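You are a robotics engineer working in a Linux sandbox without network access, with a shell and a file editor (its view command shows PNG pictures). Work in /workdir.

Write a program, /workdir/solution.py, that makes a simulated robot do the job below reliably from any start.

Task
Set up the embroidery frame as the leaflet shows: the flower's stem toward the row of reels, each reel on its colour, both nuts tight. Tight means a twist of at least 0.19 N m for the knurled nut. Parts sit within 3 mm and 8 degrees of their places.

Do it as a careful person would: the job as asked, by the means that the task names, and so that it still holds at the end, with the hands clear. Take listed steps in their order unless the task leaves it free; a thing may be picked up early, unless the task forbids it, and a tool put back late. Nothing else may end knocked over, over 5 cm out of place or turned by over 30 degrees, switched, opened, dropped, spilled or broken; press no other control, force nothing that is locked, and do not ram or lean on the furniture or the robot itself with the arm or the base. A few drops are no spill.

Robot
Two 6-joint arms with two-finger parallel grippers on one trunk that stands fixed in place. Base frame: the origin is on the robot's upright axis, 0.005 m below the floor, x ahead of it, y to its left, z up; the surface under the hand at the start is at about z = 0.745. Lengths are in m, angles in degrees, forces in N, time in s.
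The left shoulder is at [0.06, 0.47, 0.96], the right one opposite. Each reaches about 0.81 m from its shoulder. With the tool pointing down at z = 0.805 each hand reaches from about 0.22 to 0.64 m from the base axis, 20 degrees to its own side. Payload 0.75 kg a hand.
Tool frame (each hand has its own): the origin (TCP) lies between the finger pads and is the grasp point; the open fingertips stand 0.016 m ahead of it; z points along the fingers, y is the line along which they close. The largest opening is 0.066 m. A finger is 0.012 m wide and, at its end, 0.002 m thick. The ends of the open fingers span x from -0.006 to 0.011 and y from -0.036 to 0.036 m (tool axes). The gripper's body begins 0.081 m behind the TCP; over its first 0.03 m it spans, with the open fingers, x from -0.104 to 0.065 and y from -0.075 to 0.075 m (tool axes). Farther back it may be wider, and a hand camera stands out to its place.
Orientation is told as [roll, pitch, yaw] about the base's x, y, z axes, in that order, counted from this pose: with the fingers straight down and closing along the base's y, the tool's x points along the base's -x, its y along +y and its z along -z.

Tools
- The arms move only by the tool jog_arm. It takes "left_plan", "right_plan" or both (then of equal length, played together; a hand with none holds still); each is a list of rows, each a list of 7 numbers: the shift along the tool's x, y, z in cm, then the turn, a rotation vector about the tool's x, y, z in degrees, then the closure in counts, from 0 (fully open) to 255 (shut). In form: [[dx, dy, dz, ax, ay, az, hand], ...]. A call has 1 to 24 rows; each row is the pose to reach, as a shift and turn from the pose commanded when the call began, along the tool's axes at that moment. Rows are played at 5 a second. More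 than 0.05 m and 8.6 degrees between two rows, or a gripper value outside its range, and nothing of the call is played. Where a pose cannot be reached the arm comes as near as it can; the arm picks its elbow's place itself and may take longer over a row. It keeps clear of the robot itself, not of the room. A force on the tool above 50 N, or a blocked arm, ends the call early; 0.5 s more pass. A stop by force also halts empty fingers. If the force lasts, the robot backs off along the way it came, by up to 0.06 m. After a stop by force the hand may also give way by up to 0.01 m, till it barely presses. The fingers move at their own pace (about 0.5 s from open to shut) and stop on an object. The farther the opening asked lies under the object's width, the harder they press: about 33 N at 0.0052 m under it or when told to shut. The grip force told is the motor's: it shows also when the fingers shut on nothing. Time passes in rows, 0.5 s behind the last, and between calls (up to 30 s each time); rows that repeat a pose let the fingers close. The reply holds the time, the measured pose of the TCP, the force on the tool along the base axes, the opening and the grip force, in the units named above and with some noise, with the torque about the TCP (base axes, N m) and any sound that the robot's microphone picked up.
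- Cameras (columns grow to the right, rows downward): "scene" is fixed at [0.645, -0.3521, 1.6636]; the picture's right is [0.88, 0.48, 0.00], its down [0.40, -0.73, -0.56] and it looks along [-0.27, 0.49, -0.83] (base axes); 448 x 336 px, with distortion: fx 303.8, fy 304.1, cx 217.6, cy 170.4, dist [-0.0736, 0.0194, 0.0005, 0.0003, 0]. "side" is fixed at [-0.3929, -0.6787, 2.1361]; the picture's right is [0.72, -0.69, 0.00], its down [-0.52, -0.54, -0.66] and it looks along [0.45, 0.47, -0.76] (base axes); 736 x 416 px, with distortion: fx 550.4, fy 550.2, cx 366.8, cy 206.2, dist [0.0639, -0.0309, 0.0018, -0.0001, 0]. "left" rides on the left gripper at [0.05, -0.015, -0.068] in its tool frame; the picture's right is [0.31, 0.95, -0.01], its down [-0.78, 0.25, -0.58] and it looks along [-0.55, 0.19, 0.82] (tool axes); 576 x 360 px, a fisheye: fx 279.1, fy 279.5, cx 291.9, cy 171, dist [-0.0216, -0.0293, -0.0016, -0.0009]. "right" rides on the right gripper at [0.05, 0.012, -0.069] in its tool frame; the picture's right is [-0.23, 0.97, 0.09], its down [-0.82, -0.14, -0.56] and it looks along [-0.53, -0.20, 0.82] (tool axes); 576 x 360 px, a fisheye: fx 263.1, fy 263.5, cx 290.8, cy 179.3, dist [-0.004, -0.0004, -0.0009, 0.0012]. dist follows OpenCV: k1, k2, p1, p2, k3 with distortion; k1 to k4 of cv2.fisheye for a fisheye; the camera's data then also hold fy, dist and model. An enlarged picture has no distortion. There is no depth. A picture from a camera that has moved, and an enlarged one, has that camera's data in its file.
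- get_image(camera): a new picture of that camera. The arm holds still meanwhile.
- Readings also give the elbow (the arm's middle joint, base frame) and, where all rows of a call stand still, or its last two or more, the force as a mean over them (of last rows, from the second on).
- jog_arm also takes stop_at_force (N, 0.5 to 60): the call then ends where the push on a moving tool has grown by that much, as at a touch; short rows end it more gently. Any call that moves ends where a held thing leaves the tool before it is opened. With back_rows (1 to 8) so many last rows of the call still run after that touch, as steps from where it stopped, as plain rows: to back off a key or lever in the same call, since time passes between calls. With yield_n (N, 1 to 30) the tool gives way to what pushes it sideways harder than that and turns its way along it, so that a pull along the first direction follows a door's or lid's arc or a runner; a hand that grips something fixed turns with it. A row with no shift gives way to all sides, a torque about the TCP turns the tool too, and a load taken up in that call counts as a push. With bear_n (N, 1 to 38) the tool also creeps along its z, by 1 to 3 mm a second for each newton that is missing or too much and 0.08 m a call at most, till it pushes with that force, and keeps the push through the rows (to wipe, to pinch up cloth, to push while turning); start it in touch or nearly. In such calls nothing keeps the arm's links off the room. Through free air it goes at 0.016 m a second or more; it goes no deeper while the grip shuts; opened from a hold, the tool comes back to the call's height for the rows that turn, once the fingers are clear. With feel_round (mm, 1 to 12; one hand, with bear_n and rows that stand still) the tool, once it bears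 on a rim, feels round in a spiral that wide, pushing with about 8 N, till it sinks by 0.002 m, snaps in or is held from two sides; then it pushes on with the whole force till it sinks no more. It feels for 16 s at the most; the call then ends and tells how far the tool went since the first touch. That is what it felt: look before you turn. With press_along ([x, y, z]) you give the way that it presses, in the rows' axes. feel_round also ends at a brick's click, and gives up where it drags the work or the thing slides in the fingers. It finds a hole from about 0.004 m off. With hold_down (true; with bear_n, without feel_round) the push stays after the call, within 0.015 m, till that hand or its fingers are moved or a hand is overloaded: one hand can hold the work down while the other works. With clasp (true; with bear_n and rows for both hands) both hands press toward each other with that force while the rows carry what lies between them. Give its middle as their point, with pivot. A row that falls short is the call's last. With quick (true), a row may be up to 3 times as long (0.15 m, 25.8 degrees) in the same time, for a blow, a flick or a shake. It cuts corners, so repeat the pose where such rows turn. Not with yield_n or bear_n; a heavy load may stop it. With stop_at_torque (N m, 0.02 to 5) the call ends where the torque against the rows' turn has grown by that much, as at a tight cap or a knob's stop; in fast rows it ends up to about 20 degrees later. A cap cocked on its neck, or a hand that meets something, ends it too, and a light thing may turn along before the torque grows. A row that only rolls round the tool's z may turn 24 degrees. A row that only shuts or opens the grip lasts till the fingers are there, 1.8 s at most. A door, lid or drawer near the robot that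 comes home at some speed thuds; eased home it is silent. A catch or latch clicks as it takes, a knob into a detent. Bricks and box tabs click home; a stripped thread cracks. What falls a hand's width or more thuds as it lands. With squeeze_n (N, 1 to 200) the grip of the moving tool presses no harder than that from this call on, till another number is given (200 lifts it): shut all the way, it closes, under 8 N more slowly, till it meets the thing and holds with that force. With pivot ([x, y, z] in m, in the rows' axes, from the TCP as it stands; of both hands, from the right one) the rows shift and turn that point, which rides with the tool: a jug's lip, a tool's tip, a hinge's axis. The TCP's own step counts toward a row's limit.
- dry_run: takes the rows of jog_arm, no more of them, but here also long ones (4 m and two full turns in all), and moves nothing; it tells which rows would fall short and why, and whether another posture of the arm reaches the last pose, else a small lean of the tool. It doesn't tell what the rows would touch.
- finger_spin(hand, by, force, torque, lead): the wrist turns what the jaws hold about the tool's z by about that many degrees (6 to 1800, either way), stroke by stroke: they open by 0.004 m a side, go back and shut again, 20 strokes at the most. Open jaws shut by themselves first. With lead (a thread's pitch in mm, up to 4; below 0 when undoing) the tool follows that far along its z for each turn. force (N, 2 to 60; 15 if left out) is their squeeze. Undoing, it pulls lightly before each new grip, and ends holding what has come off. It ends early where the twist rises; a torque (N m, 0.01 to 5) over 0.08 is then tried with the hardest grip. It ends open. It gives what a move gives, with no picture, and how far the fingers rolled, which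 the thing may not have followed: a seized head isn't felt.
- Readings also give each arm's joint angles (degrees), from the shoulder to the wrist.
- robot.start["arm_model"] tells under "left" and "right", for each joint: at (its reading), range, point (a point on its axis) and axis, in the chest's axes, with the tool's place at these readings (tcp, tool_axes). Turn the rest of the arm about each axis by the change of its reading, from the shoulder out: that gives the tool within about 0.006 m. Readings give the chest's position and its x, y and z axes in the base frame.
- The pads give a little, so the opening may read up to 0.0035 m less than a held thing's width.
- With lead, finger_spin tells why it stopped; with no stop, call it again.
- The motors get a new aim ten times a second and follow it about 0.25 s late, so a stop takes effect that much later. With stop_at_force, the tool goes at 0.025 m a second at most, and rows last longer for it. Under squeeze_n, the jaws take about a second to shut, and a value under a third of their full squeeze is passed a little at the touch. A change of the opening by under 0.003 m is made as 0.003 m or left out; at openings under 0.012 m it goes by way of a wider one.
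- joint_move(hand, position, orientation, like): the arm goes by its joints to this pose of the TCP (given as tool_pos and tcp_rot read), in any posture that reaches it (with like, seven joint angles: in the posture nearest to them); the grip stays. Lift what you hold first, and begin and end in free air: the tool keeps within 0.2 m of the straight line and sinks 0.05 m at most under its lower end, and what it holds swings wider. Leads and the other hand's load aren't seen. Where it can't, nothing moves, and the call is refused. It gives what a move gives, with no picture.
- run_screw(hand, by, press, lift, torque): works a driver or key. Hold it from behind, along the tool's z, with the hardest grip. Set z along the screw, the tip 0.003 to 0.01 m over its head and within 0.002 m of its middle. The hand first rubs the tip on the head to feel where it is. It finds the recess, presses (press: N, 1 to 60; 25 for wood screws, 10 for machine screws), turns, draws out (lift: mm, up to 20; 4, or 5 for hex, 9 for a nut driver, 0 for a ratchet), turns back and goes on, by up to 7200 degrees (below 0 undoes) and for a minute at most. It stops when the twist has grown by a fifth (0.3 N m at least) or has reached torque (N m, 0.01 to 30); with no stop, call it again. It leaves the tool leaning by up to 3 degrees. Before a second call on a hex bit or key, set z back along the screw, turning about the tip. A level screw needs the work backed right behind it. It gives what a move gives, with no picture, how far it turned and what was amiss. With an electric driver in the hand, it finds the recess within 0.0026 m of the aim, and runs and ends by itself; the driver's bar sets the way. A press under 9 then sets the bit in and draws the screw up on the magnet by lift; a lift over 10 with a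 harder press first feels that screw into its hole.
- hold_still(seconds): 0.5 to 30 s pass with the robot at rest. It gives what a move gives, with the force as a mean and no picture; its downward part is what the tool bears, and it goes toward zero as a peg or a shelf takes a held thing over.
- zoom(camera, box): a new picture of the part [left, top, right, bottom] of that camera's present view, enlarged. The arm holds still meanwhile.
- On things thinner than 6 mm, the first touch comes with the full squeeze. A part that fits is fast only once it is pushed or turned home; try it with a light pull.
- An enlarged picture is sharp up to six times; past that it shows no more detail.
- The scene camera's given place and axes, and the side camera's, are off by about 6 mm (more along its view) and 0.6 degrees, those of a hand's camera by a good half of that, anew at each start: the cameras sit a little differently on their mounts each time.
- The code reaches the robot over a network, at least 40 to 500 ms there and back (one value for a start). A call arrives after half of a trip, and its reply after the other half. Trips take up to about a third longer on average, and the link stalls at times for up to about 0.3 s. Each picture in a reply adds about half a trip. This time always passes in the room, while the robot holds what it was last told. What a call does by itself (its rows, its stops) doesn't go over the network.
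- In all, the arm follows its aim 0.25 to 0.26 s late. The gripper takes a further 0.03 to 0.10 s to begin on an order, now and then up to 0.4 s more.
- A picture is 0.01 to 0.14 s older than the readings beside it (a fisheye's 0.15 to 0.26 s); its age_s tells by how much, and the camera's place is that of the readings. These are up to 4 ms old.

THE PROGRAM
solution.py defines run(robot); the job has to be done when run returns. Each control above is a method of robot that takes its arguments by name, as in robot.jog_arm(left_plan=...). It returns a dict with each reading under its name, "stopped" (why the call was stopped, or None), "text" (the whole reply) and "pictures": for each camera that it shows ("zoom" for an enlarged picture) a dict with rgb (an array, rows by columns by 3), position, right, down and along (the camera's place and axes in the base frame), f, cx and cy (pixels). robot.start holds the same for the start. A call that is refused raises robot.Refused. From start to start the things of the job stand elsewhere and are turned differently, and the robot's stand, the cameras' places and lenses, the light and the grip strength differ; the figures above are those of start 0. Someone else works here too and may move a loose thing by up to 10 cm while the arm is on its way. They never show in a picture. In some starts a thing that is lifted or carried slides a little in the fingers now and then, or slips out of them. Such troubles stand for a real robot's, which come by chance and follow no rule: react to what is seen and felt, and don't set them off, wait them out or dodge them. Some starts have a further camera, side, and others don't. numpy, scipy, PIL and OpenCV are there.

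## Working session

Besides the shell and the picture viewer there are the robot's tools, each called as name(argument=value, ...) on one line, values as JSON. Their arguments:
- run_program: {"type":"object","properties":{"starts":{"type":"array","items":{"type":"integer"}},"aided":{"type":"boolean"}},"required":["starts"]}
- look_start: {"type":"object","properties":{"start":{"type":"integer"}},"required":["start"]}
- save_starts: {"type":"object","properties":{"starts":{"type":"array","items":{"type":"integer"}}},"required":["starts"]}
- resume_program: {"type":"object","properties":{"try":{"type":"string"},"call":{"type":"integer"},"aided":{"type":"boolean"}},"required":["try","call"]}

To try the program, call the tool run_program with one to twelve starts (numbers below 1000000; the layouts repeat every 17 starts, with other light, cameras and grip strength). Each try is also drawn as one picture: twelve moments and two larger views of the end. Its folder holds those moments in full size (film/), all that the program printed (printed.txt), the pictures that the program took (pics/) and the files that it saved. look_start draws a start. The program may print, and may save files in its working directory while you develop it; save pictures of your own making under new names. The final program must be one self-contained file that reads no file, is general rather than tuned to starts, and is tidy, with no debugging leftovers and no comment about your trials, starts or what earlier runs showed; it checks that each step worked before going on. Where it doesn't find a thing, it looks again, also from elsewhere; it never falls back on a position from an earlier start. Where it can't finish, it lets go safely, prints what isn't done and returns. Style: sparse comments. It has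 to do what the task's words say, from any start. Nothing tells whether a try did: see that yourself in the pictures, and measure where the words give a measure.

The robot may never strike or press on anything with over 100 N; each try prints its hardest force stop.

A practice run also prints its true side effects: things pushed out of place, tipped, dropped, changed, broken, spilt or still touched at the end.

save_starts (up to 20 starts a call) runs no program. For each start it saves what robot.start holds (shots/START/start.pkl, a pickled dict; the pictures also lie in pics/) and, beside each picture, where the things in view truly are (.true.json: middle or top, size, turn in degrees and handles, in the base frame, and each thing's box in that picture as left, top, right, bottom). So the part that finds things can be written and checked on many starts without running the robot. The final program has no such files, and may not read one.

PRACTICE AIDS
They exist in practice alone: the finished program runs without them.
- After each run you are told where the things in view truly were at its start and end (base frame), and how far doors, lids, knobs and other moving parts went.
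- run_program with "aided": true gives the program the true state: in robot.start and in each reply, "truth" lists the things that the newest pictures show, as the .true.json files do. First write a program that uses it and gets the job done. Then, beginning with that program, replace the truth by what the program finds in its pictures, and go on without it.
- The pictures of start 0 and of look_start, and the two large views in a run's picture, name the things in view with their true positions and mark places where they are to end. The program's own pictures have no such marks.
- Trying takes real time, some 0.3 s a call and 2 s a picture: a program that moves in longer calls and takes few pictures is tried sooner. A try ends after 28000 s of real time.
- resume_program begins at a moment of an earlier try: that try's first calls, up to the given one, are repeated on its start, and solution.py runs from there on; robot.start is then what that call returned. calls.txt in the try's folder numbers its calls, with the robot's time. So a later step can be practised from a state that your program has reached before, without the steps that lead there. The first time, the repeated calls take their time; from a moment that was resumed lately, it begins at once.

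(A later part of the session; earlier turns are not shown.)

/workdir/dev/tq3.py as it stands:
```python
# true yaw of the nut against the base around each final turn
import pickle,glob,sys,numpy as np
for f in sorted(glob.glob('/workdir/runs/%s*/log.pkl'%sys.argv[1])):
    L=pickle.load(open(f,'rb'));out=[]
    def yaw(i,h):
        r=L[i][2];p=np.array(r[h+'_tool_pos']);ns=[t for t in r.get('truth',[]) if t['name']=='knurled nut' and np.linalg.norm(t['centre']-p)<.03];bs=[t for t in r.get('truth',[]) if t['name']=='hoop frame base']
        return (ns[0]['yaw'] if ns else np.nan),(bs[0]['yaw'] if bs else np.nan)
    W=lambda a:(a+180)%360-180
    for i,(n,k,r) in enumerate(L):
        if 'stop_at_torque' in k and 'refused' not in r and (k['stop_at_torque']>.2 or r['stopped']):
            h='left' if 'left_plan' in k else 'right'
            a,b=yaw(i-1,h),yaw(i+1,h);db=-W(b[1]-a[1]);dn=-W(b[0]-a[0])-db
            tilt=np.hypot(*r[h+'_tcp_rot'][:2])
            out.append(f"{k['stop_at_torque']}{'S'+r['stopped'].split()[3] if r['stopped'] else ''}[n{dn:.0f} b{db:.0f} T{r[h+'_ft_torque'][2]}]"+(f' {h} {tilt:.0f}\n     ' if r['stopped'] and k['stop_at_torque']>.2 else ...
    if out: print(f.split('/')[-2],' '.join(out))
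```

run_program(starts=[200,203,216,221,222,223,224,225,226,227,228,229], aided=true)

```text
start 200: the program ran to its end; ended at 1366 s after 650 calls; force stops 0; side effects: none; picture: runs/034_start200/film.png
truly, at the start (base frame, m): hoop frame base middle [0.447, 0.179, 0.802], turned -97.0 degrees; frame post middle [0.284, -0.088, 0.77], turned -93.0 degrees; frame post middle [0.278, 0.121, 0.77], turned -174.0 degrees; hoop cradle middle [0.383, 0.432, 0.755], turned -66.0 degrees; hooped flower embroidery middle [0.49, -0.115, 0.753], turned -48.0 degrees; clamp ring middle [0.629, 0.425, 0.75], turned 165.0 degrees; yellow floss reel middle [0.26, -0.183, 0.764], turned -55.0 degrees; pink floss reel middle [0.51, -0.265, 0.764], turned 118.0 degrees; green floss reel middle [0.318, -0.039, 0.764], turned 47.0 degrees; pincushion middle [0.369, -0.126, 0.763], turned -174.0 degrees; knurled nut middle [0.286, 0.046, 0.753], turned 99.0 degrees; knurled nut middle [0.312, -0.182, 0.753], turned -85.0 degrees; embroidery frame leaflet middle [0.714, 0.028, 0.878], turned -95.0 degrees
truly, at the end (base frame, m): hoop frame base middle [0.441, 0.178, 0.802], turned -98.0 degrees; frame post middle [0.46, 0.085, 0.794], turned -71.0 degrees; frame post middle [0.485, 0.262, 0.794], turned -137.0 degrees; hoop cradle middle [0.473, 0.173, 0.828], turned -98.0 degrees; hooped flower embroidery middle [0.474, 0.173, 0.83], turned -98.0 degrees; clamp ring middle [0.473, 0.173, 0.843], turned 82.0 degrees; yellow floss reel middle [0.381, 0.286, 0.788], turned 46.0 degrees; pink floss reel middle [0.375, 0.242, 0.788], turned 145.0 degrees; green floss reel middle [0.369, 0.198, 0.788], turned 53.0 degrees; pincushion middle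 [0.361, 0.115, 0.787], turned 164.0 degrees; knurled nut middle [0.485, 0.261, 0.856], turned 106.0 degrees; knurled nut middle [0.46, 0.085, 0.856], turned 142.0 degrees; blank card middle [0.36, -0.606, 0.758], turned -60.0 degrees
The frame is set up.
calls 650, real 1986 s, cpu 91 s

start 203: the program ran to its end; ended at 1172 s after 610 calls; force stops 0; side effects: none; picture: runs/034_start203/film.png
truly, at the start (base frame, m): hoop frame base middle [0.398, 0.057, 0.799], turned -85.0 degrees; frame post middle [0.32, -0.203, 0.764], turned -74.0 degrees; frame post middle [0.259, -0.319, 0.764], turned -86.0 degrees; hoop cradle middle [0.279, 0.317, 0.748], turned -96.0 degrees; hooped flower embroidery middle [0.49, -0.2, 0.746], turned -53.0 degrees; clamp ring middle [0.502, 0.352, 0.743], turned 42.0 degrees; yellow floss reel middle [0.359, -0.177, 0.758], turned -51.0 degrees; pink floss reel middle [0.346, -0.242, 0.758], turned -92.0 degrees; green floss reel middle [0.232, -0.123, 0.758], turned 39.0 degrees; pincushion middle [0.396, -0.356, 0.757], turned -76.0 degrees; knurled nut middle [0.461, -0.393, 0.745], turned 170.0 degrees; knurled nut middle [0.464, -0.316, 0.745], turned 128.0 degrees
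truly, at the end (base frame, m): hoop frame base middle [0.398, 0.056, 0.799], turned -85.0 degrees; frame post middle [0.441, -0.037, 0.79], turned -25.0 degrees; frame post middle [0.424, 0.155, 0.79], turned 38.0 degrees; hoop cradle middle [0.432, 0.059, 0.827], turned 95.0 degrees; hooped flower embroidery middle [0.433, 0.06, 0.829], turned -85.0 degrees; clamp ring middle [0.432, 0.059, 0.843], turned -85.0 degrees; yellow floss reel middle [0.308, 0.156, 0.783], turned -137.0 degrees; pink floss reel middle [0.312, 0.108, 0.783], turned -116.0 degrees; green floss reel middle [0.317, 0.059, 0.783], turned -66.0 degrees; pincushion middle [0.328, -0.03, 0.782], turned -41.0 degrees; knurled nut middle [0.441, -0.037, 0.857], turned -172.0 degrees; knurled nut middle [0.423, 0.155, 0.857], turned -22.0 degrees; grey thread cone middle [0.466, 0.639, 0.799], turned 152.0 degrees; blank card middle [0.344, -0.705, 0.75], turned -70.0 degrees
The frame is set up.
calls 610, real 1849 s, cpu 63 s

start 216: the program ran to its end; ended at 1358 s after 755 calls; force stops 0; side effects: none; picture: runs/034_start216/film.png
truly, at the start (base frame, m): hoop frame base middle [0.473, 0.049, 0.803], turned 174.0 degrees; frame post middle [0.343, -0.183, 0.769], turned -107.0 degrees; frame post middle [0.31, -0.242, 0.769], turned -120.0 degrees; hoop cradle middle [0.434, 0.348, 0.754], turned -83.0 degrees; hooped flower embroidery middle [0.713, 0.37, 0.752], turned -7.0 degrees; clamp ring middle [0.533, -0.218, 0.748], turned 84.0 degrees; green floss reel middle [0.457, -0.379, 0.763], turned 5.0 degrees; pink floss reel middle [0.422, -0.236, 0.763], turned 153.0 degrees; yellow floss reel middle [0.583, -0.377, 0.763], turned 61.0 degrees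; pincushion middle [0.371, -0.358, 0.762], turned -11.0 degrees; knurled nut middle [0.362, -0.287, 0.751], turned -85.0 degrees; knurled nut middle [0.431, -0.139, 0.751], turned 44.0 degrees
truly, at the end (base frame, m): hoop frame base middle [0.478, 0.056, 0.803], turned 173.0 degrees; frame post middle [0.566, 0.012, 0.794], turned 172.0 degrees; frame post middle [0.382, 0.034, 0.794], turned -68.0 degrees; hoop cradle middle [0.475, 0.023, 0.83], turned 173.0 degrees; hooped flower embroidery middle [0.475, 0.023, 0.832], turned 173.0 degrees; clamp ring middle [0.475, 0.022, 0.846], turned 173.0 degrees; green floss reel middle [0.59, 0.121, 0.788], turned 148.0 degrees; pink floss reel middle [0.544, 0.127, 0.788], turned -122.0 degrees; yellow floss reel middle [0.498, 0.132, 0.788], turned 166.0 degrees; pincushion middle [0.41, 0.138, 0.787], turned -3.0 degrees; knurled nut middle [0.567, 0.011, 0.859], turned -103.0 degrees; knurled nut middle [0.382, 0.034, 0.859], turned -29.0 degrees; grey thread cone middle [0.545, 0.572, 0.801], turned 110.0 degrees; blank card middle [0.334, -0.713, 0.756], turned -90.0 degrees
The frame is set up.
calls 755, real 2069 s, cpu 89 s

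start 221: the program ran to its end; ended at 1356 s after 688 calls; force stops 0; side effects: none; picture: runs/034_start221/film.png
truly, at the start (base frame, m): hoop frame base middle [0.461, 0.186, 0.799], turned -85.0 degrees; frame post middle [0.381, -0.148, 0.768], turned -134.0 degrees; frame post middle [0.34, -0.019, 0.768], turned -80.0 degrees; hoop cradle middle [0.336, 0.49, 0.754], turned -85.0 degrees; hooped flower embroidery middle [0.515, -0.099, 0.752], turned -62.0 degrees; clamp ring middle [0.679, 0.453, 0.75], turned -81.0 degrees; yellow floss reel middle [0.332, 0.045, 0.763], turned 160.0 degrees; green floss reel middle [0.284, -0.124, 0.763], turned -112.0 degrees; pink floss reel middle [0.404, -0.199, 0.763], turned -35.0 degrees; pincushion middle [0.497, -0.205, 0.762], turned -62.0 degrees; knurled nut middle [0.302, -0.197, 0.752], turned 152.0 degrees; knurled nut middle [0.438, -0.239, 0.752], turned -72.0 degrees; embroidery frame leaflet middle [0.715, 0.094, 0.877], turned -93.0 degrees
truly, at the end (base frame, m): hoop frame base middle [0.46, 0.185, 0.799], turned -86.0 degrees; frame post middle [0.497, 0.103, 0.791], turned -55.0 degrees; frame post middle [0.483, 0.272, 0.791], turned -45.0 degrees; hoop cradle middle [0.49, 0.187, 0.824], turned -85.0 degrees; hooped flower embroidery middle [0.489, 0.187, 0.826], turned -86.0 degrees; clamp ring middle [0.491, 0.187, 0.838], turned -86.0 degrees; yellow floss reel middle [0.382, 0.273, 0.785], turned 177.0 degrees; green floss reel middle [0.385, 0.231, 0.785], turned -122.0 degrees; pink floss reel middle [0.389, 0.189, 0.785], turned -41.0 degrees; pincushion middle [0.399, 0.11, 0.785], turned -132.0 degrees; knurled nut middle [0.497, 0.103, 0.85],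 turned -41.0 degrees; knurled nut middle [0.484, 0.272, 0.85], turned 126.0 degrees; blank card middle [0.342, -0.542, 0.758], turned -85.0 degrees; grey thread cone middle [0.627, -0.367, 0.803], turned -111.0 degrees
The frame is set up.
calls 688, real 2150 s, cpu 109 s

start 222: the program ran to its end; ended at 1590 s after 801 calls; force stops 0; side effects: none; picture: runs/034_start222/film.png
truly, at the start (base frame, m): hoop frame base middle [0.494, 0.039, 0.806], turned -119.0 degrees; frame post middle [0.355, -0.245, 0.772], turned 156.0 degrees; frame post middle [0.255, -0.325, 0.772], turned -134.0 degrees; hoop cradle middle [0.51, 0.362, 0.756], turned -119.0 degrees; hooped flower embroidery middle [0.502, -0.223, 0.754], turned -71.0 degrees; clamp ring middle [0.731, 0.302, 0.751], turned 17.0 degrees; pink floss reel middle [0.34, -0.288, 0.765], turned 118.0 degrees; green floss reel middle [0.48, -0.384, 0.765], turned 94.0 degrees; yellow floss reel middle [0.298, -0.063, 0.765], turned -101.0 degrees; pincushion middle [0.385, -0.38, 0.765], turned 8.0 degrees; knurled nut middle [0.263, -0.22, 0.753], turned -66.0 degrees; knurled nut middle [0.34, -0.345, 0.753], turned 173.0 degrees; black thread cone middle [0.461, -0.56, 0.808], turned -163.0 degrees; blank card middle [0.231, -0.692, 0.758], turned -117.0 degrees; pattern card middle [0.481, -0.743, 0.758], turned -77.0 degrees
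truly, at the end (base frame, m): hoop frame base middle [0.498, 0.04, 0.806], turned -120.0 degrees; frame post middle [0.575, 0.105, 0.797], turned -160.0 degrees; frame post middle [0.48, -0.06, 0.797], turned 2.0 degrees; hoop cradle middle [0.528, 0.022, 0.835], turned 60.0 degrees; hooped flower embroidery middle [0.528, 0.023, 0.837], turned -120.0 degrees; clamp ring middle [0.527, 0.022, 0.851], turned 60.0 degrees; pink floss reel middle [0.482, 0.172, 0.791], turned 163.0 degrees; green floss reel middle [0.457, 0.13, 0.791], turned 117.0 degrees; yellow floss reel middle [0.433, 0.089, 0.791], turned -111.0 degrees; pincushion middle [0.393, 0.009, 0.79], turned 82.0 degrees; knurled nut middle [0.48, -0.06, 0.864], turned -155.0 degrees; knurled nut middle [0.576, 0.106, 0.864], turned -159.0 degrees; black thread cone middle [0.461, -0.56, 0.808], turned -163.0 degrees; blank card middle [0.231, -0.692, 0.758], turned -117.0 degrees
The frame is set up.
calls 801, real 2533 s, cpu 78 s

start 223: the program ran to its end; ended at 1508 s after 725 calls; force stops 0; side effects: none; picture: runs/034_start223/film.png
truly, at the start (base frame, m): hoop frame base middle [0.48, -0.008, 0.79], turned -108.0 degrees; frame post middle [0.293, -0.093, 0.76], turned 7.0 degrees; frame post middle [0.206, -0.373, 0.76], turned 160.0 degrees; hoop cradle middle [0.377, 0.298, 0.747], turned -96.0 degrees; hooped flower embroidery middle [0.461, -0.249, 0.745], turned -171.0 degrees; clamp ring middle [0.725, 0.225, 0.742], turned -38.0 degrees; pink floss reel middle [0.34, -0.237, 0.755], turned -144.0 degrees; green floss reel middle [0.254, -0.276, 0.755], turned 14.0 degrees; yellow floss reel middle [0.45, -0.446, 0.755], turned 149.0 degrees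; pincushion middle [0.427, -0.391, 0.754], turned -172.0 degrees; knurled nut middle [0.364, -0.399, 0.744], turned -169.0 degrees; knurled nut middle [0.27, -0.36, 0.744], turned 40.0 degrees; embroidery frame leaflet middle [0.677, -0.216, 0.87], turned -100.0 degrees
truly, at the end (base frame, m): hoop frame base middle [0.493, 0.002, 0.79], turned -109.0 degrees; frame post middle [0.549, 0.07, 0.783], turned 18.0 degrees; frame post middle [0.494, -0.086, 0.783], turned 79.0 degrees; hoop cradle middle [0.521, -0.008, 0.815], turned 71.0 degrees; hooped flower embroidery middle [0.521, -0.007, 0.817], turned -109.0 degrees; clamp ring middle [0.521, -0.008, 0.829], turned -109.0 degrees; pink floss reel middle [0.458, 0.112, 0.777], turned -44.0 degrees; green floss reel middle [0.444, 0.073, 0.777], turned -81.0 degrees; yellow floss reel middle [0.43, 0.033, 0.777], turned -108.0 degrees; pincushion middle [0.409, -0.042, 0.776], turned -150.0 degrees; knurled nut middle [0.549, 0.071, 0.841], turned -71.0 degrees; knurled nut middle [0.494, -0.087, 0.841], turned -171.0 degrees; pencil cup middle [0.514, 0.514, 0.785], turned -66.0 degrees; bead box middle [0.483, 0.709, 0.746], turned 87.0 degrees
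The frame is set up.
calls 725, real 2378 s, cpu 99 s

start 224: the program ran to its end; ended at 1303 s after 676 calls; force stops 0; side effects: none; picture: runs/034_start224/film.png
truly, at the start (base frame, m): hoop frame base middle [0.436, 0.093, 0.792], turned -82.0 degrees; frame post middle [0.454, -0.3, 0.759], turned -130.0 degrees; frame post middle [0.634, -0.281, 0.759], turned -114.0 degrees; hoop cradle middle [0.306, 0.342, 0.744], turned -66.0 degrees; hooped flower embroidery middle [0.57, -0.125, 0.741], turned -47.0 degrees; clamp ring middle [0.598, 0.41, 0.738], turned 45.0 degrees; pink floss reel middle [0.293, -0.002, 0.753], turned -71.0 degrees; green floss reel middle [0.517, -0.309, 0.753], turned 152.0 degrees; yellow floss reel middle [0.312, -0.061, 0.753], turned -66.0 degrees; pincushion middle [0.406, -0.086, 0.752], turned -154.0 degrees; knurled nut middle [0.416, -0.253, 0.741], turned -148.0 degrees; knurled nut middle [0.353, -0.282, 0.741], turned -55.0 degrees; embroidery frame leaflet middle [0.725, 0.024, 0.866], turned -81.0 degrees
truly, at the end (base frame, m): hoop frame base middle [0.435, 0.089, 0.792], turned -83.0 degrees; frame post middle [0.457, 0.185, 0.783], turned -83.0 degrees; frame post middle [0.48, 0.002, 0.783], turned -62.0 degrees; hoop cradle middle [0.469, 0.093, 0.819], turned 97.0 degrees; hooped flower embroidery middle [0.468, 0.093, 0.821], turned -83.0 degrees; clamp ring middle [0.469, 0.093, 0.835], turned 97.0 degrees; pink floss reel middle [0.346, 0.181, 0.777], turned -44.0 degrees; green floss reel middle [0.352, 0.135, 0.777], turned -49.0 degrees; yellow floss reel middle [0.358, 0.089, 0.777], turned -59.0 degrees; pincushion middle [0.374, 0.003, 0.777], turned 168.0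 degrees; knurled nut middle [0.48, 0.002, 0.848], turned 133.0 degrees; knurled nut middle [0.456, 0.185, 0.848], turned 0.0 degrees; grey thread cone middle [0.637, -0.394, 0.791], turned -31.0 degrees; blank card middle [0.502, -0.677, 0.746], turned -72.0 degrees
The frame is set up.
calls 676, real 2059 s, cpu 64 s

start 225: the program ran to its end; ended at 1331 s after 679 calls; force stops 0; side effects: none; picture: runs/034_start225/film.png
truly, at the start (base frame, m): hoop frame base middle [0.433, 0.048, 0.803], turned -79.0 degrees; frame post middle [0.56, -0.117, 0.768], turned -84.0 degrees; frame post middle [0.35, -0.311, 0.768], turned -62.0 degrees; hoop cradle middle [0.307, 0.343, 0.752], turned -105.0 degrees; hooped flower embroidery middle [0.611, 0.35, 0.749], turned 108.0 degrees; clamp ring middle [0.496, -0.264, 0.746], turned 124.0 degrees; yellow floss reel middle [0.304, -0.137, 0.761], turned 2.0 degrees; green floss reel middle [0.491, -0.126, 0.761], turned 28.0 degrees; pink floss reel middle [0.257, -0.218, 0.761], turned -65.0 degrees; pincushion middle [0.352, -0.174, 0.761], turned -43.0 degrees; knurled nut middle [0.362, -0.239, 0.749], turned -19.0 degrees; knurled nut middle [0.283, -0.33, 0.749], turned -133.0 degrees; embroidery frame leaflet middle [0.697, -0.055, 0.874], turned -88.0 degrees
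truly, at the end (base frame, m): hoop frame base middle [0.435, 0.042, 0.803], turned -79.0 degrees; frame post middle [0.488, -0.046, 0.794], turned -73.0 degrees; frame post middle [0.45, 0.143, 0.794], turned 24.0 degrees; hoop cradle middle [0.469, 0.048, 0.831], turned 101.0 degrees; hooped flower embroidery middle [0.47, 0.048, 0.833], turned -78.0 degrees; clamp ring middle [0.469, 0.049, 0.848], turned 101.0 degrees; yellow floss reel middle [0.334, 0.131, 0.787], turned -32.0 degrees; green floss reel middle [0.344, 0.085, 0.787], turned 39.0 degrees; pink floss reel middle [0.353, 0.037, 0.787], turned -157.0 degrees; pincushion middle [0.375, -0.052, 0.786], turned -17.0 degrees; knurled nut middle [0.45, 0.144, 0.861], turned 115.0 degrees; knurled nut middle [0.488, -0.046, 0.861], turned 68.0 degrees; grey thread cone middle [0.544, -0.516, 0.804], turned 150.0 degrees; blank card middle [0.426, -0.714, 0.754], turned -69.0 degrees
The frame is set up.
calls 679, real 2200 s, cpu 69 s

start 226: the program ran to its end; ended at 1568 s after 736 calls; force stops 0; side effects: none; picture: runs/034_start226/film.png
truly, at the start (base frame, m): hoop frame base middle [0.412, 0.07, 0.796], turned 172.0 degrees; frame post middle [0.41, -0.308, 0.761], turned -61.0 degrees; frame post middle [0.388, -0.146, 0.761], turned -18.0 degrees; hoop cradle middle [0.361, 0.332, 0.745], turned -106.0 degrees; hooped flower embroidery middle [0.513, -0.183, 0.743], turned -63.0 degrees; clamp ring middle [0.567, 0.362, 0.74], turned -46.0 degrees; green floss reel middle [0.397, -0.209, 0.755], turned 39.0 degrees; yellow floss reel middle [0.306, -0.108, 0.755], turned 176.0 degrees; pink floss reel middle [0.376, -0.371, 0.755], turned -121.0 degrees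; pincushion middle [0.323, -0.287, 0.754], turned -2.0 degrees; knurled nut middle [0.396, -0.253, 0.743], turned 138.0 degrees; knurled nut middle [0.471, -0.3, 0.743], turned -12.0 degrees; embroidery frame leaflet middle [0.726, -0.061, 0.867], turned -90.0 degrees
truly, at the end (base frame, m): hoop frame base middle [0.421, 0.071, 0.796], turned 173.0 degrees; frame post middle [0.321, 0.048, 0.787], turned -37.0 degrees; frame post middle [0.512, 0.025, 0.787], turned 36.0 degrees; hoop cradle middle [0.417, 0.036, 0.825], turned -7.0 degrees; hooped flower embroidery middle [0.417, 0.037, 0.827], turned 173.0 degrees; clamp ring middle [0.417, 0.037, 0.841], turned -7.0 degrees; green floss reel middle [0.536, 0.138, 0.781], turned 47.0 degrees; yellow floss reel middle [0.489, 0.144, 0.781], turned 169.0 degrees; pink floss reel middle [0.441, 0.149, 0.781], turned -69.0 degrees; pincushion middle [0.35, 0.156, 0.78], turned 81.0 degrees; knurled nut middle [0.512, 0.025, 0.854], turned 21.0 degrees; knurled nut middle [0.321, 0.048, 0.854], turned -23.0 degrees; black thread cone middle [0.499, -0.511, 0.796], turned -155.0 degrees; blank card middle [0.361, -0.663, 0.748], turned -81.0 degrees; pencil cup middle [0.555, 0.596, 0.782], turned -145.0 degrees
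The frame is set up.
calls 736, real 2312 s, cpu 82 s

start 227: the program ran to its end; ended at 1690 s after 911 calls; force stops 0; side effects: none; picture: runs/034_start227/film.png
truly, at the start (base frame, m): hoop frame base middle [0.42, 0.202, 0.788], turned -75.0 degrees; frame post middle [0.304, -0.047, 0.757], turned -108.0 degrees; frame post middle [0.595, -0.139, 0.757], turned -97.0 degrees; hoop cradle middle [0.306, 0.451, 0.743], turned -89.0 degrees; hooped flower embroidery middle [0.599, 0.521, 0.741], turned -41.0 degrees; clamp ring middle [0.523, -0.012, 0.738], turned 54.0 degrees; yellow floss reel middle [0.349, -0.081, 0.752], turned -66.0 degrees; pink floss reel middle [0.487, -0.147, 0.752], turned 4.0 degrees; green floss reel middle [0.419, -0.071, 0.752], turned 140.0 degrees; pincushion middle [0.406, -0.161, 0.751], turned -94.0 degrees; knurled nut middle [0.288, 0.047, 0.741], turned -172.0 degrees; knurled nut middle [0.338, -0.163, 0.741], turned -30.0 degrees; pencil cup middle [0.328, 0.708, 0.781], turned -125.0 degrees
truly, at the end (base frame, m): hoop frame base middle [0.42, 0.198, 0.788], turned -75.0 degrees; frame post middle [0.428, 0.29, 0.78], turned -47.0 degrees; frame post middle [0.472, 0.123, 0.78], turned -24.0 degrees; hoop cradle middle [0.45, 0.206, 0.814], turned -75.0 degrees; hooped flower embroidery middle [0.45, 0.207, 0.816], turned -75.0 degrees; clamp ring middle [0.451, 0.206, 0.829], turned 105.0 degrees; yellow floss reel middle [0.326, 0.272, 0.775], turned -107.0 degrees; pink floss reel middle [0.337, 0.23, 0.775], turned 65.0 degrees; green floss reel middle [0.348, 0.188, 0.775], turned -129.0 degrees; pincushion middle [0.373, 0.112, 0.774], turned -18.0 degrees; knurled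 nut middle [0.428, 0.29, 0.84], turned -25.0 degrees; knurled nut middle [0.473, 0.123, 0.84], turned 110.0 degrees; blank card middle [0.428, -0.539, 0.746], turned -119.0 degrees; pencil cup middle [0.328, 0.708, 0.781], turned -125.0 degrees
The frame is set up.
calls 911, real 2561 s, cpu 125 s

start 228: the program ran to its end; ended at 1325 s after 717 calls; force stops 0; side effects: none; picture: runs/034_start228/film.png
truly, at the start (base frame, m): hoop frame base middle [0.471, 0.04, 0.791], turned -102.0 degrees; frame post middle [0.43, -0.326, 0.759], turned 98.0 degrees; frame post middle [0.372, -0.151, 0.759], turned -13.0 degrees; hoop cradle middle [0.391, 0.332, 0.744], turned -96.0 degrees; hooped flower embroidery middle [0.504, -0.199, 0.742], turned -67.0 degrees; clamp ring middle [0.658, 0.327, 0.739], turned -174.0 degrees; green floss reel middle [0.272, -0.307, 0.753], turned 37.0 degrees; pink floss reel middle [0.337, -0.119, 0.753], turned -121.0 degrees; yellow floss reel middle [0.328, -0.185, 0.753], turned -130.0 degrees; pincushion middle [0.295, -0.231, 0.752], turned 2.0 degrees; knurled nut middle [0.283, -0.09, 0.741], turned 99.0 degrees; knurled nut middle [0.349, -0.278, 0.741], turned -170.0 degrees; embroidery frame leaflet middle [0.718, -0.057, 0.867], turned -96.0 degrees
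truly, at the end (base frame, m): hoop frame base middle [0.476, 0.039, 0.791], turned -104.0 degrees; frame post middle [0.486, -0.054, 0.782], turned 129.0 degrees; frame post middle [0.528, 0.118, 0.782], turned -25.0 degrees; hoop cradle middle [0.507, 0.032, 0.817], turned 76.0 degrees; hooped flower embroidery middle [0.507, 0.033, 0.819], turned -104.0 degrees; clamp ring middle [0.507, 0.032, 0.832], turned 77.0 degrees; green floss reel middle [0.427, 0.152, 0.776], turned 98.0 degrees; pink floss reel middle [0.416, 0.109, 0.776], turned -150.0 degrees; yellow floss reel middle [0.406, 0.066, 0.776], turned -54.0 degrees; pincushion middle [0.39, -0.015, 0.776], turned 34.0 degrees; knurled nut middle [0.528, 0.118, 0.844], turned 152.0 degrees; knurled nut middle [0.487, -0.054, 0.844], turned -77.0 degrees; black thread cone middle [0.423, 0.607, 0.794], turned -134.0 degrees; blank card middle [0.273, -0.67, 0.747], turned -85.0 degrees
The frame is set up.
calls 717, real 2166 s, cpu 62 s

start 229: the program ran to its end; ended at 1343 s after 601 calls; force stops 0; side effects: none; picture: runs/034_start229/film.png
truly, at the start (base frame, m): hoop frame base middle [0.463, 0.057, 0.808], turned -99.0 degrees; frame post middle [0.415, -0.317, 0.774], turned -176.0 degrees; frame post middle [0.388, -0.241, 0.774], turned 95.0 degrees; hoop cradle middle [0.4, 0.357, 0.758], turned -98.0 degrees; hooped flower embroidery middle [0.528, -0.195, 0.756], turned -105.0 degrees; clamp ring middle [0.592, 0.307, 0.753], turned -107.0 degrees; yellow floss reel middle [0.563, -0.357, 0.767], turned 157.0 degrees; green floss reel middle [0.288, -0.342, 0.767], turned 160.0 degrees; pink floss reel middle [0.406, -0.186, 0.767], turned 174.0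 degrees; pincushion middle [0.393, -0.369, 0.767], turned 24.0 degrees; knurled nut middle [0.333, -0.174, 0.755], turned -129.0 degrees; knurled nut middle [0.351, -0.329, 0.755], turned 59.0 degrees; embroidery frame leaflet middle [0.739, -0.067, 0.88], turned -90.0 degrees
truly, at the end (base frame, m): hoop frame base middle [0.462, 0.056, 0.808], turned -99.0 degrees; frame post middle [0.511, 0.144, 0.799], turned -155.0 degrees; frame post middle [0.482, -0.043, 0.799], turned 72.0 degrees; hoop cradle middle [0.496, 0.051, 0.836], turned 81.0 degrees; hooped flower embroidery middle [0.497, 0.052, 0.838], turned -98.0 degrees; clamp ring middle [0.495, 0.05, 0.852], turned -99.0 degrees; yellow floss reel middle [0.4, 0.172, 0.793], turned -92.0 degrees; green floss reel middle [0.393, 0.126, 0.793], turned 71.0 degrees; pink floss reel middle [0.386, 0.079, 0.793], turned 135.0 degrees; pincushion middle [0.376, -0.01, 0.792], turned 15.0 degrees; knurled nut middle [0.511, 0.145, 0.865], turned -41.0 degrees; knurled nut middle [0.481, -0.043, 0.865], turned -167.0 degrees; blank card middle [0.382, -0.673, 0.76], turned -89.0 degrees
The frame is set up.
calls 601, real 2146 s, cpu 86 s
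```

```bash
cd /workdir && export OMP_NUM_THREADS=1 OPENBLAS_NUM_THREADS=1; for r in runs/034_*; do echo "## $r"; awk '/surveyed/{f=1} f' $r/dbg.txt | grep "TROUBLE\|RETRIEVE\|thrust nut\|coax nut\|found\|thud\|SURVEY" | sed 's/ [0-9]*s\]/]/; s/  */ /g' | cut -c1-110; done; python3 dev/tq3.py 034 | cut -c1-200
```

```text
## runs/034_start200
[429] thrust nut 0.4 [0. 0.] True [-0.6 0.2 -4. ]
[523] thrust nut 0.4 [0. 0.] False [-0.5 -0.7 -0.5]
[525] coax nut True [ 0.2 -0. -4.2]
## runs/034_start203
[252] RETRIEVE cradle True cradle err [0.8 0.3 0. ] tilt 0.1/0 yaw -99.0/-99.0
[326] RETRIEVE ring True ring err [-0.7 -0.5 0.9] tilt 0.4/0 yaw 92.2/-88.0
[388] thrust nut 0.4 [0. 0.] True [-0.1 -0.1 -4.6]
[491] thrust nut 0.4 [0. 0.] True [ 0.1 0. -4.1]
[600] RETRIEVE nut True nut err [0.7 0.2 2.5] tilt 0.5/0
## runs/034_start216
[443] thrust nut 0.4 [0. 0.] True [ 0.2 -0.1 -4.1]
[678] thrust nut 0.4 [0. 0.] True [-0.1 0.2 -3.8]
## runs/034_start221
[396] TROUBLE the fingers do not get round the nut
[407] examined found 0 nut err [0.6 0.1 0. ] tilt 0.0/0
[429] thrust nut 0.4 [0. 0.] False [-0.1 0. -2.3]
[431] coax nut True [ 0.3 -0.1 -2.7]
[546] thrust nut 0.4 [0. 0.] False [ 0.3 -0.2 -2.5]
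[548] coax nut True [ 0.8 -0.1 -2.7]
## runs/034_start222
[366] RETRIEVE ring True ring err [-0.5 0.6 0.3] tilt 1.0/1 yaw 60.2/60.0
[424] found nut 0 nut err [ 0.3 -1.1 -0.1] tilt 0.0/0
[424] RETRIEVE nut True nut err [ 0.3 -1.2 -0.1] tilt 0.0/0
[442] thrust nut 0.4 [0. 0.] True [-0.5 -0. -2. ]
[648] thrust nut 0.4 [0. 0.] True [-0.1 -0.3 -1.8]
## runs/034_start223
[174] RETRIEVE post True post err [-0.7 0.1 -0.4] tilt 0.7/1
[186] RETRIEVE post False post err [-68.9 -72.2 0. ] tilt 0.0/0
[186] TROUBLE the post is not where it was
[191] found post 0 post err [-0.3 0.7 0. ] tilt 0.0/0
[377] thrust nut 0.4 [0. 0.] False [ 0.1 0.1 -2. ]
[379] coax nut True [ 0.3 0.1 -2.1]
[605] thrust nut 0.4 [0. 0.] False [-0.7 -0.5 -1.6]
[607] coax nut False [-0.6 -0.5 -1.6]
## runs/034_start224
[414] thrust nut 0.4 [0. 0.] True [ 0.1 -0.1 -2.7]
[534] thrust nut 0.4 [0. 0.] True [ 0. -0.2 -3. ]
## runs/034_start225
[83] found cushion 0 cushion err [-1.2 2. -0.1] tilt 0.0/0
[376] thrust nut 0.4 [0. 0.] False [ 0.1 0. -2. ]
[378] coax nut True [ 0.1 0. -2. ]
[516] thrust nut 0.4 [0. 0.] False [-0.2 0. -2.1]
[518] coax nut True [-0.2 -0. -2.1]
## runs/034_start226
[75] RETRIEVE yellow False yellow err [-0.4 57.9 -0. ] tilt 0.0/0
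[75] TROUBLE the yellow is not where it was
[83] found yellow 0 yellow err [-1.3 0.4 -0.1] tilt 0.0/0
[432] thrust nut 0.4 [0. 0.] True [-0.1 0.2 -3. ]
[436] RETRIEVE nut True nut err [-4. -1.2 3.9] tilt 3.0/0
[470] RETRIEVE nut True nut err [-0.2 0.2 -0.3] tilt 0.9/1
[470] thrust nut 0.4 [0. 0.] True [-0.2 -0. -2.8]
[648] thrust nut 0.4 [0. 0.] True [-0.4 0. -2.6]
## runs/034_start227
[158] RETRIEVE cushion True cushion err [-1.5 0.3 -4. ] tilt 4.0/0
[165] RETRIEVE cushion True cushion err [-2.9 -3. 3. ] tilt 2.7/4
[166] RETRIEVE cushion True cushion err [0.4 2.1 3.1] tilt 2.1/4
[167] RETRIEVE cushion True cushion err [-2.6 3.9 3.7] tilt 10.5/4
[169] RETRIEVE cushion True cushion err [-2. -2.4 1.7] tilt 4.1/4
[170] RETRIEVE cushion True cushion err [0.6 0.3 1.4] tilt 5.1/4
[174] RETRIEVE cushion True cushion err [0.9 0.3 0.8] tilt 3.9/7
[305] RETRIEVE cradle False cradle err [-43.6 4.5 -0.2] tilt 0.0/0 yaw 90.7/-89.0
[305] TROUBLE the cradle is not where it was
[310] found cradle 0 cradle err [-0.4 -0.2 -0.2] tilt 0.0/0 yaw 91.0/-89.0
[445] thrust nut 0.4 [0. 0.] False [-0.3 0.2 -1.3]
[447] coax nut True [ 0.2 0.2 -2. ]
[561] thrust nut 0.4 [0. 0.] False [-0.6 -0. -1.8]
[563] coax nut True [-0.5 -0.1 -1.9]
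[571] RETRIEVE nut False nut err [ 1. -0.5 0.2] tilt 0.3/0
[571] TROUBLE the nut is not on its rod
[750] TROUBLE the nut does not get tight
[750] SURVEY
[757] found leaflet 0 
[798] found on base nut err [0.4 0.2 6.4] tilt 0.1/0
[806] RETRIEVE nut False nut err [-1.4 0.8 6.3] tilt 1.3/0
[806] TROUBLE the nut is not on its rod
[818] RETRIEVE nut False nut err [-1.3 0.9 5.4] tilt 1.7/0
[818] TROUBLE the nut is not on its rod
[818] SURVEY
[825] found leaflet 0 
[859] RETRIEVE nut True nut err [0.3 0.3 0.1] tilt 1.1/0
## runs/034_start228
[147] RETRIEVE cushion True cushion err [-0.1 -0.3 0.8] tilt 2.9/3
[385] thrust nut 0.4 [0. 0.] True [-0.7 0. -2.8]
[581] thrust nut 0.4 [0. 0.] True [ 0.2 -0.7 -3. ]
## runs/034_start229
[254] RETRIEVE cradle True cradle err [ 0.6 -0.3 0.5] tilt 3.2/3 yaw 80.8/80.0
[358] thrust nut 0.4 [0. 0.] False [ 0. 0.2 -2.4]
[360] coax nut True [ 0.1 0.2 -2.4]
[474] thrust nut 0.4 [0. 0.] False [ 0.2 0.1 -2.4]
[476] coax nut True [ 0.2 0. -2.4]
034_start200 0.13S9[n53 b-0 T-0.25] 0.29S10[n2 b-0 T-0.09] left 1
      0.13S9[n57 b-0 T-0.22] 0.29[n7 b-0 T0.4] 0.13S2[n-4 b-0 T-0.31] 0.25[n4 b-0 T0.37] 0.13S3[n1 b-0 T-0.27] 0.21[n1 b-0 T0.37] 0.13S3[n-7 b-0 T-0.23] 0.21S3[n2 b-0 T-0.3] left 1
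     
034_start203 0.13S11[n69 b-0 T-0.43] 0.29[n3 b-0 T0.31] 0.13S3[n0 b-0 T-0.32] 0.25S13[n1 b-0 T-0.16] left 10
      0.13S5[n15 b-0 T-0.17] 0.29[n8 b-0 T0.21] 0.13S3[n-1 b-0 T-0.16] 0.25S5[n2 b-0 T-0.13] right 5
     
034_start216 0.13S2[n6 b-1 T-0.59] 0.29S7[n0 b-0 T-0.27] left 39
      0.13S24[n179 b-0 T-0.2] 0.29S9[n9 b-0 T-0.3] left 12
     
034_start221 0.13S12[n80 b-0 T-0.2] 0.29[n1 b-0 T0.2] 0.13S6[n5 b-0 T-0.19] 0.25S4[n1 b-0 T-0.04] left 3
      0.13S9[n43 b-0 T-0.16] 0.29[n3 b-0 T-0.05] 0.13S2[n1 b-0 T-0.11] 0.25[n0 b-0 T0.13] 0.13S3[n0 b-0 T-0.19] 0.21S6[n0 b-0 T-0.04] left 3
     
034_start222 0.13S15[n106 b-0 T-0.32] 0.29[n2 b-0 T0.35] 0.13S4[n0 b-0 T-0.22] 0.25S13[n0 b-0 T-0.19] left 28
      0.13S7[n42 b-0 T-0.23] 0.29[n8 b-0 T0.36] 0.13S3[n0 b-0 T-0.2] 0.25S16[n1 b-0 T-0.1] right 16
     
034_start223 0.13S3[n12 b-0 T-0.35] 0.29[n7 b-0 T0.37] 0.13S3[n0 b-1 T-0.4] 0.25S12[n0 b-0 T-0.07] left 23
      0.13S5[n29 b-0 T-0.28] 0.29S4[n3 b-0 T-0.08] right 1
     
034_start224 0.13S8[n54 b-0 T-0.32] 0.29[n1 b-0 T0.3] 0.13S2[n0 b-0 T-0.24] 0.25S4[n0 b-0 T-0.24] left 11
      0.13S15[n105 b-0 T-0.54] 0.29S13[n0 b-0 T-0.36] left 32
     
034_start225 0.13S16[n112 b-0 T-0.37] 0.29[n2 b-0 T0.36] 0.13S2[n0 b-0 T-0.2] 0.25[n2 b-0 T0.28] 0.13S2[n0 b-0 T-0.2] 0.21[n1 b-0 T0.37] 0.13S2[n0 b-0 T-0.14] 0.21S4[n0 b-0 T-0.17] left 5
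      0.13S15[n95 b-0 T-0.14] 0.29[n1 b-0 T0.27] 0.13S2[n0 b-0 T-0.52] 0.25[n1 b-0 T0.33] 0.13S3[n0 b-0 T-0.51] 0.21S3[n0 b-0 T-0.36] right 27
     
034_start226 0.13S9[n62 b-0 T-0.32] 0.29[n3 b-0 T0.37] 0.13S2[n6 b-0 T-0.54] 0.25S6[n1 b-0 T-0.24] left 34
      0.13S15[n107 b-0 T-0.21] 0.29S7[n8 b-0 T0.01] left 7
     
034_start227 0.13S13[n86 b-0 T-0.28] 0.29[n4 b-0 T0.04] 0.13S2[n2 b-0 T-0.26] 0.25S6[n1 b-0 T-0.01] left 10
      0.13S11[n76 b-0 T-0.25] 0.18S5[n11 b-0 T-0.19] 0.18S3[n2 b1 T-0.11] 0.18S3[n1 b-0 T-0.17] 0.18S3[n0 b-0 T-0.04] 0.18S3[n0 b-0 T-0.06] 0.18S3[n0 b-0 T-0.1] 0.18S3[n0 b-0 T-0.09] 0.18S3[n0 b-0 T-0
     
034_start228 0.13S3[n15 b-0 T-0.19] 0.29[n5 b1 T0.29] 0.13S3[n-5 b-1 T-0.34] 0.25S8[n0 b-0 T-0.13] left 5
      0.13S17[n119 b-0 T-0.4] 0.29S8[n6 b-0 T-0.22] right 17
     
034_start229 0.13S21[n149 b-0 T-0.22] 0.29S4[n2 b-0 T-0.25] left 5
      0.13S18[n117 b-0 T-0.3] 0.29S16[n2 b-0 T-0.16] right 16
     
```

```bash
cd /workdir && awk -F'[][ ]' '$2>=563 && $2<=750' runs/034_start227/dbg.txt | grep "see\|turn \|stroke\|placed\|seat" | sed 's/ [0-9]*s\]/]/; s/  */ /g; s/ \(cush\|pink\|gree\|yell\|post\|righ\|left\|hoop\):[0-9./]*//g; s/stop //; s/ w .*before//; s/, (\[.*//' | cut -c1-100 | paste - - | head -32; export OMP_NUM_THREADS=1 OPENBLAS_NUM_THREADS=1
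```

```text
[563] see left base:0.82/13 crad:0.71/44 ring:0.61/179 nut:0.66/59 | nut err [ 0.1 -0.4 0.2] tilt 0.	[564] turn 15 0.13 False ((0.848, 11.0, 0)
[567] see left crad:0.55/26 ring:0.58/125 nut:0.58/46	[567] placed nut err [ 0.8 -0.3 -0. ] tilt 0.2/0 [ 0.2 0.3 0.3 0. -0.2 0. ]
[567] seat error [ 0.2 0.2 7.8 -0. -0.2 0. ] False	[567] stroke left tilt -9 44
[571] see left base:0.72/76 crad:0.51/40 ring:0.70/171 nut:0.38/46	[576] see left base:0.76/153 crad:0.63/43 ring:0.68/204 nut:0.40/25 nut:0.49/26
[576] stroke left tilt -9 44	[579] see left base:0.71/76 crad:0.49/40 ring:0.73/170 nut:0.42/48
[582] see left base:0.78/110 crad:0.55/58 ring:0.51/215 nut:0.54/52	[586] turn 330 0.13 False ((0.848, -8.0, 0)
[590] see left base:0.82/112 crad:0.51/54 ring:0.47/223 nut:0.54/52	[594] turn 330 0.13 False ((0.847, 22.0, 0)
[598] see left base:0.86/110 crad:0.49/56 ring:0.54/224 nut:0.37/1 nut:0.57/50	[601] turn 330 0.13 False ((0.846, 53.0, 0)
[605] see left base:0.79/112 crad:0.57/55 ring:0.46/224 nut:0.52/53	[610] turn 330 0.13 False ((0.845, 83.0, 0)
[614] see left base:0.86/108 crad:0.53/57 ring:0.54/218 nut:0.51/47	[617] turn 330 0.13 False ((0.844, 113.0, 0)
[621] see left base:0.86/110 crad:0.50/57 ring:0.49/221 nut:0.55/51	[626] turn 330 0.13 False ((0.843, 143.0, 0)
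[630] see left base:0.77/110 crad:0.48/56 ring:0.50/215 nut:0.60/45	[633] turn 330 0.13 False ((0.842, 173.0, 0)
[637] see left base:0.86/103 crad:0.55/59 ring:0.53/222 nut:0.54/45	[639] turn 330 0.13 True ((0.841, -157.0, 0)
[643] see left base:0.82/107 crad:0.49/59 ring:0.52/226 nut:0.56/47	[645] turn 330 0.18 True ((0.84, 127.0, 0)
[649] see left base:0.86/105 crad:0.50/55 ring:0.45/216 nut:0.56/45	[651] turn 330 0.18 True ((0.84, 116.0, 0)
[655] see left base:0.85/109 crad:0.53/59 ring:0.50/229 nut:0.57/50	[658] turn 330 0.18 True ((0.84, 113.0, 0)
[662] see left base:0.86/105 crad:0.57/61 ring:0.50/220 nut:0.63/48	[664] turn 330 0.18 True ((0.84, 112.0, 0)
[668] see left base:0.86/102 crad:0.56/59 ring:0.50/223 nut:0.63/44	[670] turn 330 0.18 True ((0.84, 112.0, 0)
[674] see left base:0.86/102 crad:0.52/55 ring:0.51/217 nut:0.60/48	[676] turn 330 0.18 True ((0.84, 112.0, 0)
[680] see left base:0.86/105 crad:0.59/59 ring:0.51/223 nut:0.60/50	[684] turn 330 0.18 True ((0.84, 112.0, 0)
[688] see left base:0.88/103 crad:0.56/57 ring:0.47/217 nut:0.65/44	[690] turn 330 0.18 True ((0.84, 112.0, 0)
[694] see left base:0.83/105 crad:0.51/57 ring:0.50/219 nut:0.63/45	[696] turn 330 0.18 True ((0.84, 112.0, 0)
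[700] see left base:0.87/103 crad:0.55/59 ring:0.49/221 nut:0.31/1 nut:0.61/48	[702] turn 330 0.18 True ((0.84, 112.0, 0)
[706] see left base:0.86/105 crad:0.52/59 ring:0.50/213 nut:0.59/47	[708] turn 330 0.18 True ((0.84, 112.0, 0)
[712] see left base:0.88/110 crad:0.50/55 ring:0.49/217 nut:0.53/1 nut:0.59/51	[715] turn 330 0.18 True ((0.84, 112.0, 0)
[719] see left base:0.86/108 crad:0.49/61 ring:0.51/213 nut:0.66/45	[724] turn 330 0.18 True ((0.84, 112.0, 0)
[728] see left base:0.87/103 crad:0.51/57 ring:0.49/220 nut:0.48/1 nut:0.61/49	[730] turn 330 0.18 True ((0.84, 112.0, 0)
[734] see left base:0.87/110 crad:0.52/57 ring:0.50/212 nut:0.68/44	[736] turn 330 0.18 True ((0.84, 112.0, 0)
[740] see left base:0.86/109 crad:0.52/60 ring:0.51/212 nut:0.67/48	[742] turn 330 0.18 True ((0.84, 112.0, 0)
[746] see left base:0.87/110 crad:0.55/57 ring:0.50/211 nut:0.65/47	[748] turn 330 0.18 True ((0.84, 112.0, 0)
```

```bash
cd /workdir && cat src/d_track.py | sed -n 1,81p; sed -n '/^class Tube/,/^class Dome/p' src/b_solids.py; sed -n '/^class Solid/,/^class Tube/p' src/b_solids.py | head -30
```

```text
# ---------------------------------------------------------------- edges

OPPONENT = np.array([[.45, .45, .45], [1., -1., 0], [.55, .55, -1.1]], np.float32)


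def cast(placed, rays):
    """Depth, colour and index of the body that each camera ray meets first."""
    depth = np.full(len(rays), np.inf)
    colour = np.tile(np.array(MAT, float), (len(rays), 1))
    owner = np.full(len(rays), -1)
    for i, (solids, T, scale) in enumerate(placed):
        eye, d = inverse(T)[:3, 3] / scale, rays @ T[:3, :3]
        for solid in solids:
            to = solid.middle - eye
            near = np.flatnonzero(to @ to - (d @ to) ** 2 < solid.reach ** 2)
            if len(near):
                t, on_top = solid.hit(eye, d[near])
                first = t * scale < depth[near]
                k = near[first]
                depth[k], colour[k], owner[k] = t[first] * scale, solid.colours[on_top[first].astype(int)], i
    return depth, colour, owner


def outline(shot, solids, T, scale):
    eye = inverse(T)[:3, 3] / scale
    pieces = [piece for s in solids for piece in s.edges(eye, 5 * norm(s.middle - eye) / shot.focal[0])]
    return np.vstack([p for p, _ in pieces]), np.vstack([t for _, t in pieces])


class Edges:
    """The points of the models' edges that a picture should show, with the step of colour at each."""

    def __init__(self, shot, placed, wanted):
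        columns = []
        for i in wanted:
            solids, T, scale = placed[i]
            points, tangents = outline(shot, solids, T, scale)
            P = apply(T, points * scale)
            k = np.flatnonzero(shot.shows(P))
            columns.append((np.full(len(k), i), points[k], P[k], tangents[k] @ T[:3, :3].T))
        owner, points, P, tangents = (np.concatenate(c) for c in zip(*columns))
        pixels = shot.project(P)
        normals = unit(shot.project(P + tangents * 1e-4) - pixels) @ np.array([[0, 1.], [-1., 0]])
        steps = np.array([-.6, .6, -1.8, 1.8])[:, None, None]
        depth, colour, _ = cast(placed, shot.rays((pixels + steps * normals).reshape(-1, 2)))
        shiny, stark = ((colour == kind).all(1).reshape(4, -1)[:2].any(0) for kind in (CHROME, BLACK))
        depth, colour = depth.reshape(4, -1), colour.reshape(4, -1, 3) @ OPPONENT.T
        step, wide_step = colour[1] - colour[0], colour[3] - colour[2]
        in_front = depth[:2].min(0) > norm(P) * (1 - 3 / shot.focal[0]) - .006
        keep = in_front & (norm(step) > 18) & ((step * wide_step).sum(1) > 0)
        self.owner, self.points, self.shiny, self.stark = owner[keep], points[keep], shiny[keep], stark[keep]
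        self.pixels, self.normals, self.range = pixels[keep], normals[keep], norm(P)[keep]
        before, after = (colour[:2, keep] + colour[2:, keep]) / 2
        # Either side of an edge may lie in shadow, but a finger's outline is always stark.
        self.steps = np.array([after - before, .45 * after - before, after - .45 * before])

    def search(self, shot, reach):
        """Offsets along the normals of the three best matching edges within reach, and their strengths."""
        width = int(np.max(reach)) + 2
        offsets = np.arange(-width, width + 1.)
        line = self.pixels[:, None] + offsets[:, None] * self.normals[:, None]
        along = self.normals[:, None, ::-1] * [1.5, -1.5]
        profile = sum(shot.sample(line + k * along) for k in (-1, 0, 1)) / 3 @ OPPONENT.T
        slope = (profile[:, 2:] - profile[:, :-2]) / 2
        # Beside a mirror, any step will do.
        score = np.array([*np.einsum('nkc,hnc->hnk', slope, unit(self.steps)), norm(slope) * self.shiny[:, None]])
        left, mid, right = score[..., :-2], score[..., 1:-1], score[..., 2:]
        contrast = np.maximum([*norm(self.steps), 45 * self.shiny], 18)[..., None]
        peak = (mid > left) & (mid >= right) & (mid > 1.2 + .02 * contrast) & (mid > .5 * norm(slope[:, 1:-1]))
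        peak &= np.abs(offsets[2:-2]) <= np.reshape(reach, (-1, 1))
        peak[1:] &= mid[1:] > .85 * norm(slope[:, 1:-1])
        peak[1:3] &= ~self.stark[:, None]
        strength = peak * np.minimum(mid / (.16 * contrast), 1 + .01 * mid / contrast)
        strength *= np.reshape([1, .8, .8, .6], (4, 1, 1))
        place = offsets[2:-2] + .5 * (left - right) / np.minimum(left - 2 * mid + right, -1e-6)
        place, strength = np.take_along_axis(place, strength.argmax(0)[None], 0)[0], strength.max(0)
        best = np.argsort(-strength, 1)[:, :3]
        strength = np.take_along_axis(strength, best, 1)
        return np.where(strength > 0, np.take_along_axis(place, best, 1), 1e3), strength


class Tube:
    """An upright cylinder, hollow if it has a bore. Sizes are given in mm."""

    def __init__(self, radius, z0, z1, top, side=None, bore=0, at=(0, 0), edges='tsb'):
        self.radius, self.bore, self.z0, self.z1 = radius * MM, bore * MM, z0 * MM, z1 * MM
        self.at, self.kinds = np.array(at) * MM, edges
        self.colours = np.array([np.multiply(top, .52) if side is None else side, top], float)
        self.middle = np.append(self.at, (self.z0 + self.z1) / 2)
        self.reach = np.hypot(self.radius, (self.z1 - self.z0) / 2)

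    def _crossings(self, eye, d, radius):
        o = eye[:2] - self.at
        a, b = (d[:, :2] ** 2).sum(1) + 1e-12, d[:, :2] @ o
        square = b * b - a * (o @ o - radius * radius)
        root = np.sqrt(np.abs(square)) * np.sign(square)
        return (-b - root) / a, (-b + root) / a

    def hit(self, eye, d):
        dz = np.where(np.abs(d[:, 2]) < 1e-9, 1e-9, d[:, 2])
        ta, tb = (self.z1 - eye[2]) / dz, (self.z0 - eye[2]) / dz
        lid = np.minimum(ta, tb)
        enter, leave = self._crossings(eye, d, self.radius)
        enter, leave = np.maximum(enter, lid), np.minimum(leave, np.maximum(ta, tb))
        if self.bore:
            near, far = self._crossings(eye, d, self.bore)
            enter = np.where((near < enter) & (enter < far), far, enter)
        return np.where((enter < leave) & (enter > 0), enter, np.inf), enter == lid

    def edges(self, eye, spacing):
        for radius in filter(None, (self.radius, self.bore)):
            for kind, z in (('t', self.z1), ('b', self.z0)):
                if kind in self.kinds:
                    a = np.linspace(0, 2 * np.pi, int(np.clip(2 * np.pi * radius / spacing, 10, 110)), endpoint=False)
                    c, s = np.cos(a), np.sin(a)
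                    yield np.c_[self.at + radius * np.c_[c, s], z + 0 * a], np.c_[-s, c, 0 * a]
        o = eye[:2] - self.at
        if 's' in self.kinds and norm(o) > 1.3 * self.radius:
            n = int(np.clip((self.z1 - self.z0) * norm(o) / norm(eye - self.middle) / spacing, 1, 30))
            z = self.z0 + (np.arange(n) + .5) / n * (self.z1 - self.z0)
            for sign in (-1, 1):
                a = np.arctan2(o[1], o[0]) + sign * np.arccos(self.radius / norm(o))
                rim = self.at + self.radius * np.array([np.cos(a), np.sin(a)])
                yield np.c_[np.tile(rim, (n, 1)), z], np.tile(UP, (n, 1))

    def distance(self, P):
        r = norm(P[..., :2] - self.at)
        aside = np.maximum(r - self.radius, self.bore - r) if self.bore else r - self.radius
        return np.maximum(aside, np.maximum(P[..., 2] - self.z1, self.z0 - P[..., 2]))

    def skin(self, spacing):
        rim = self.at + circle(self.radius, int(2 * np.pi * self.radius / spacing) + 3)
        return np.vstack([level(rim, self.z0), level(rim, self.z1)])


class Dome(Tube):
```

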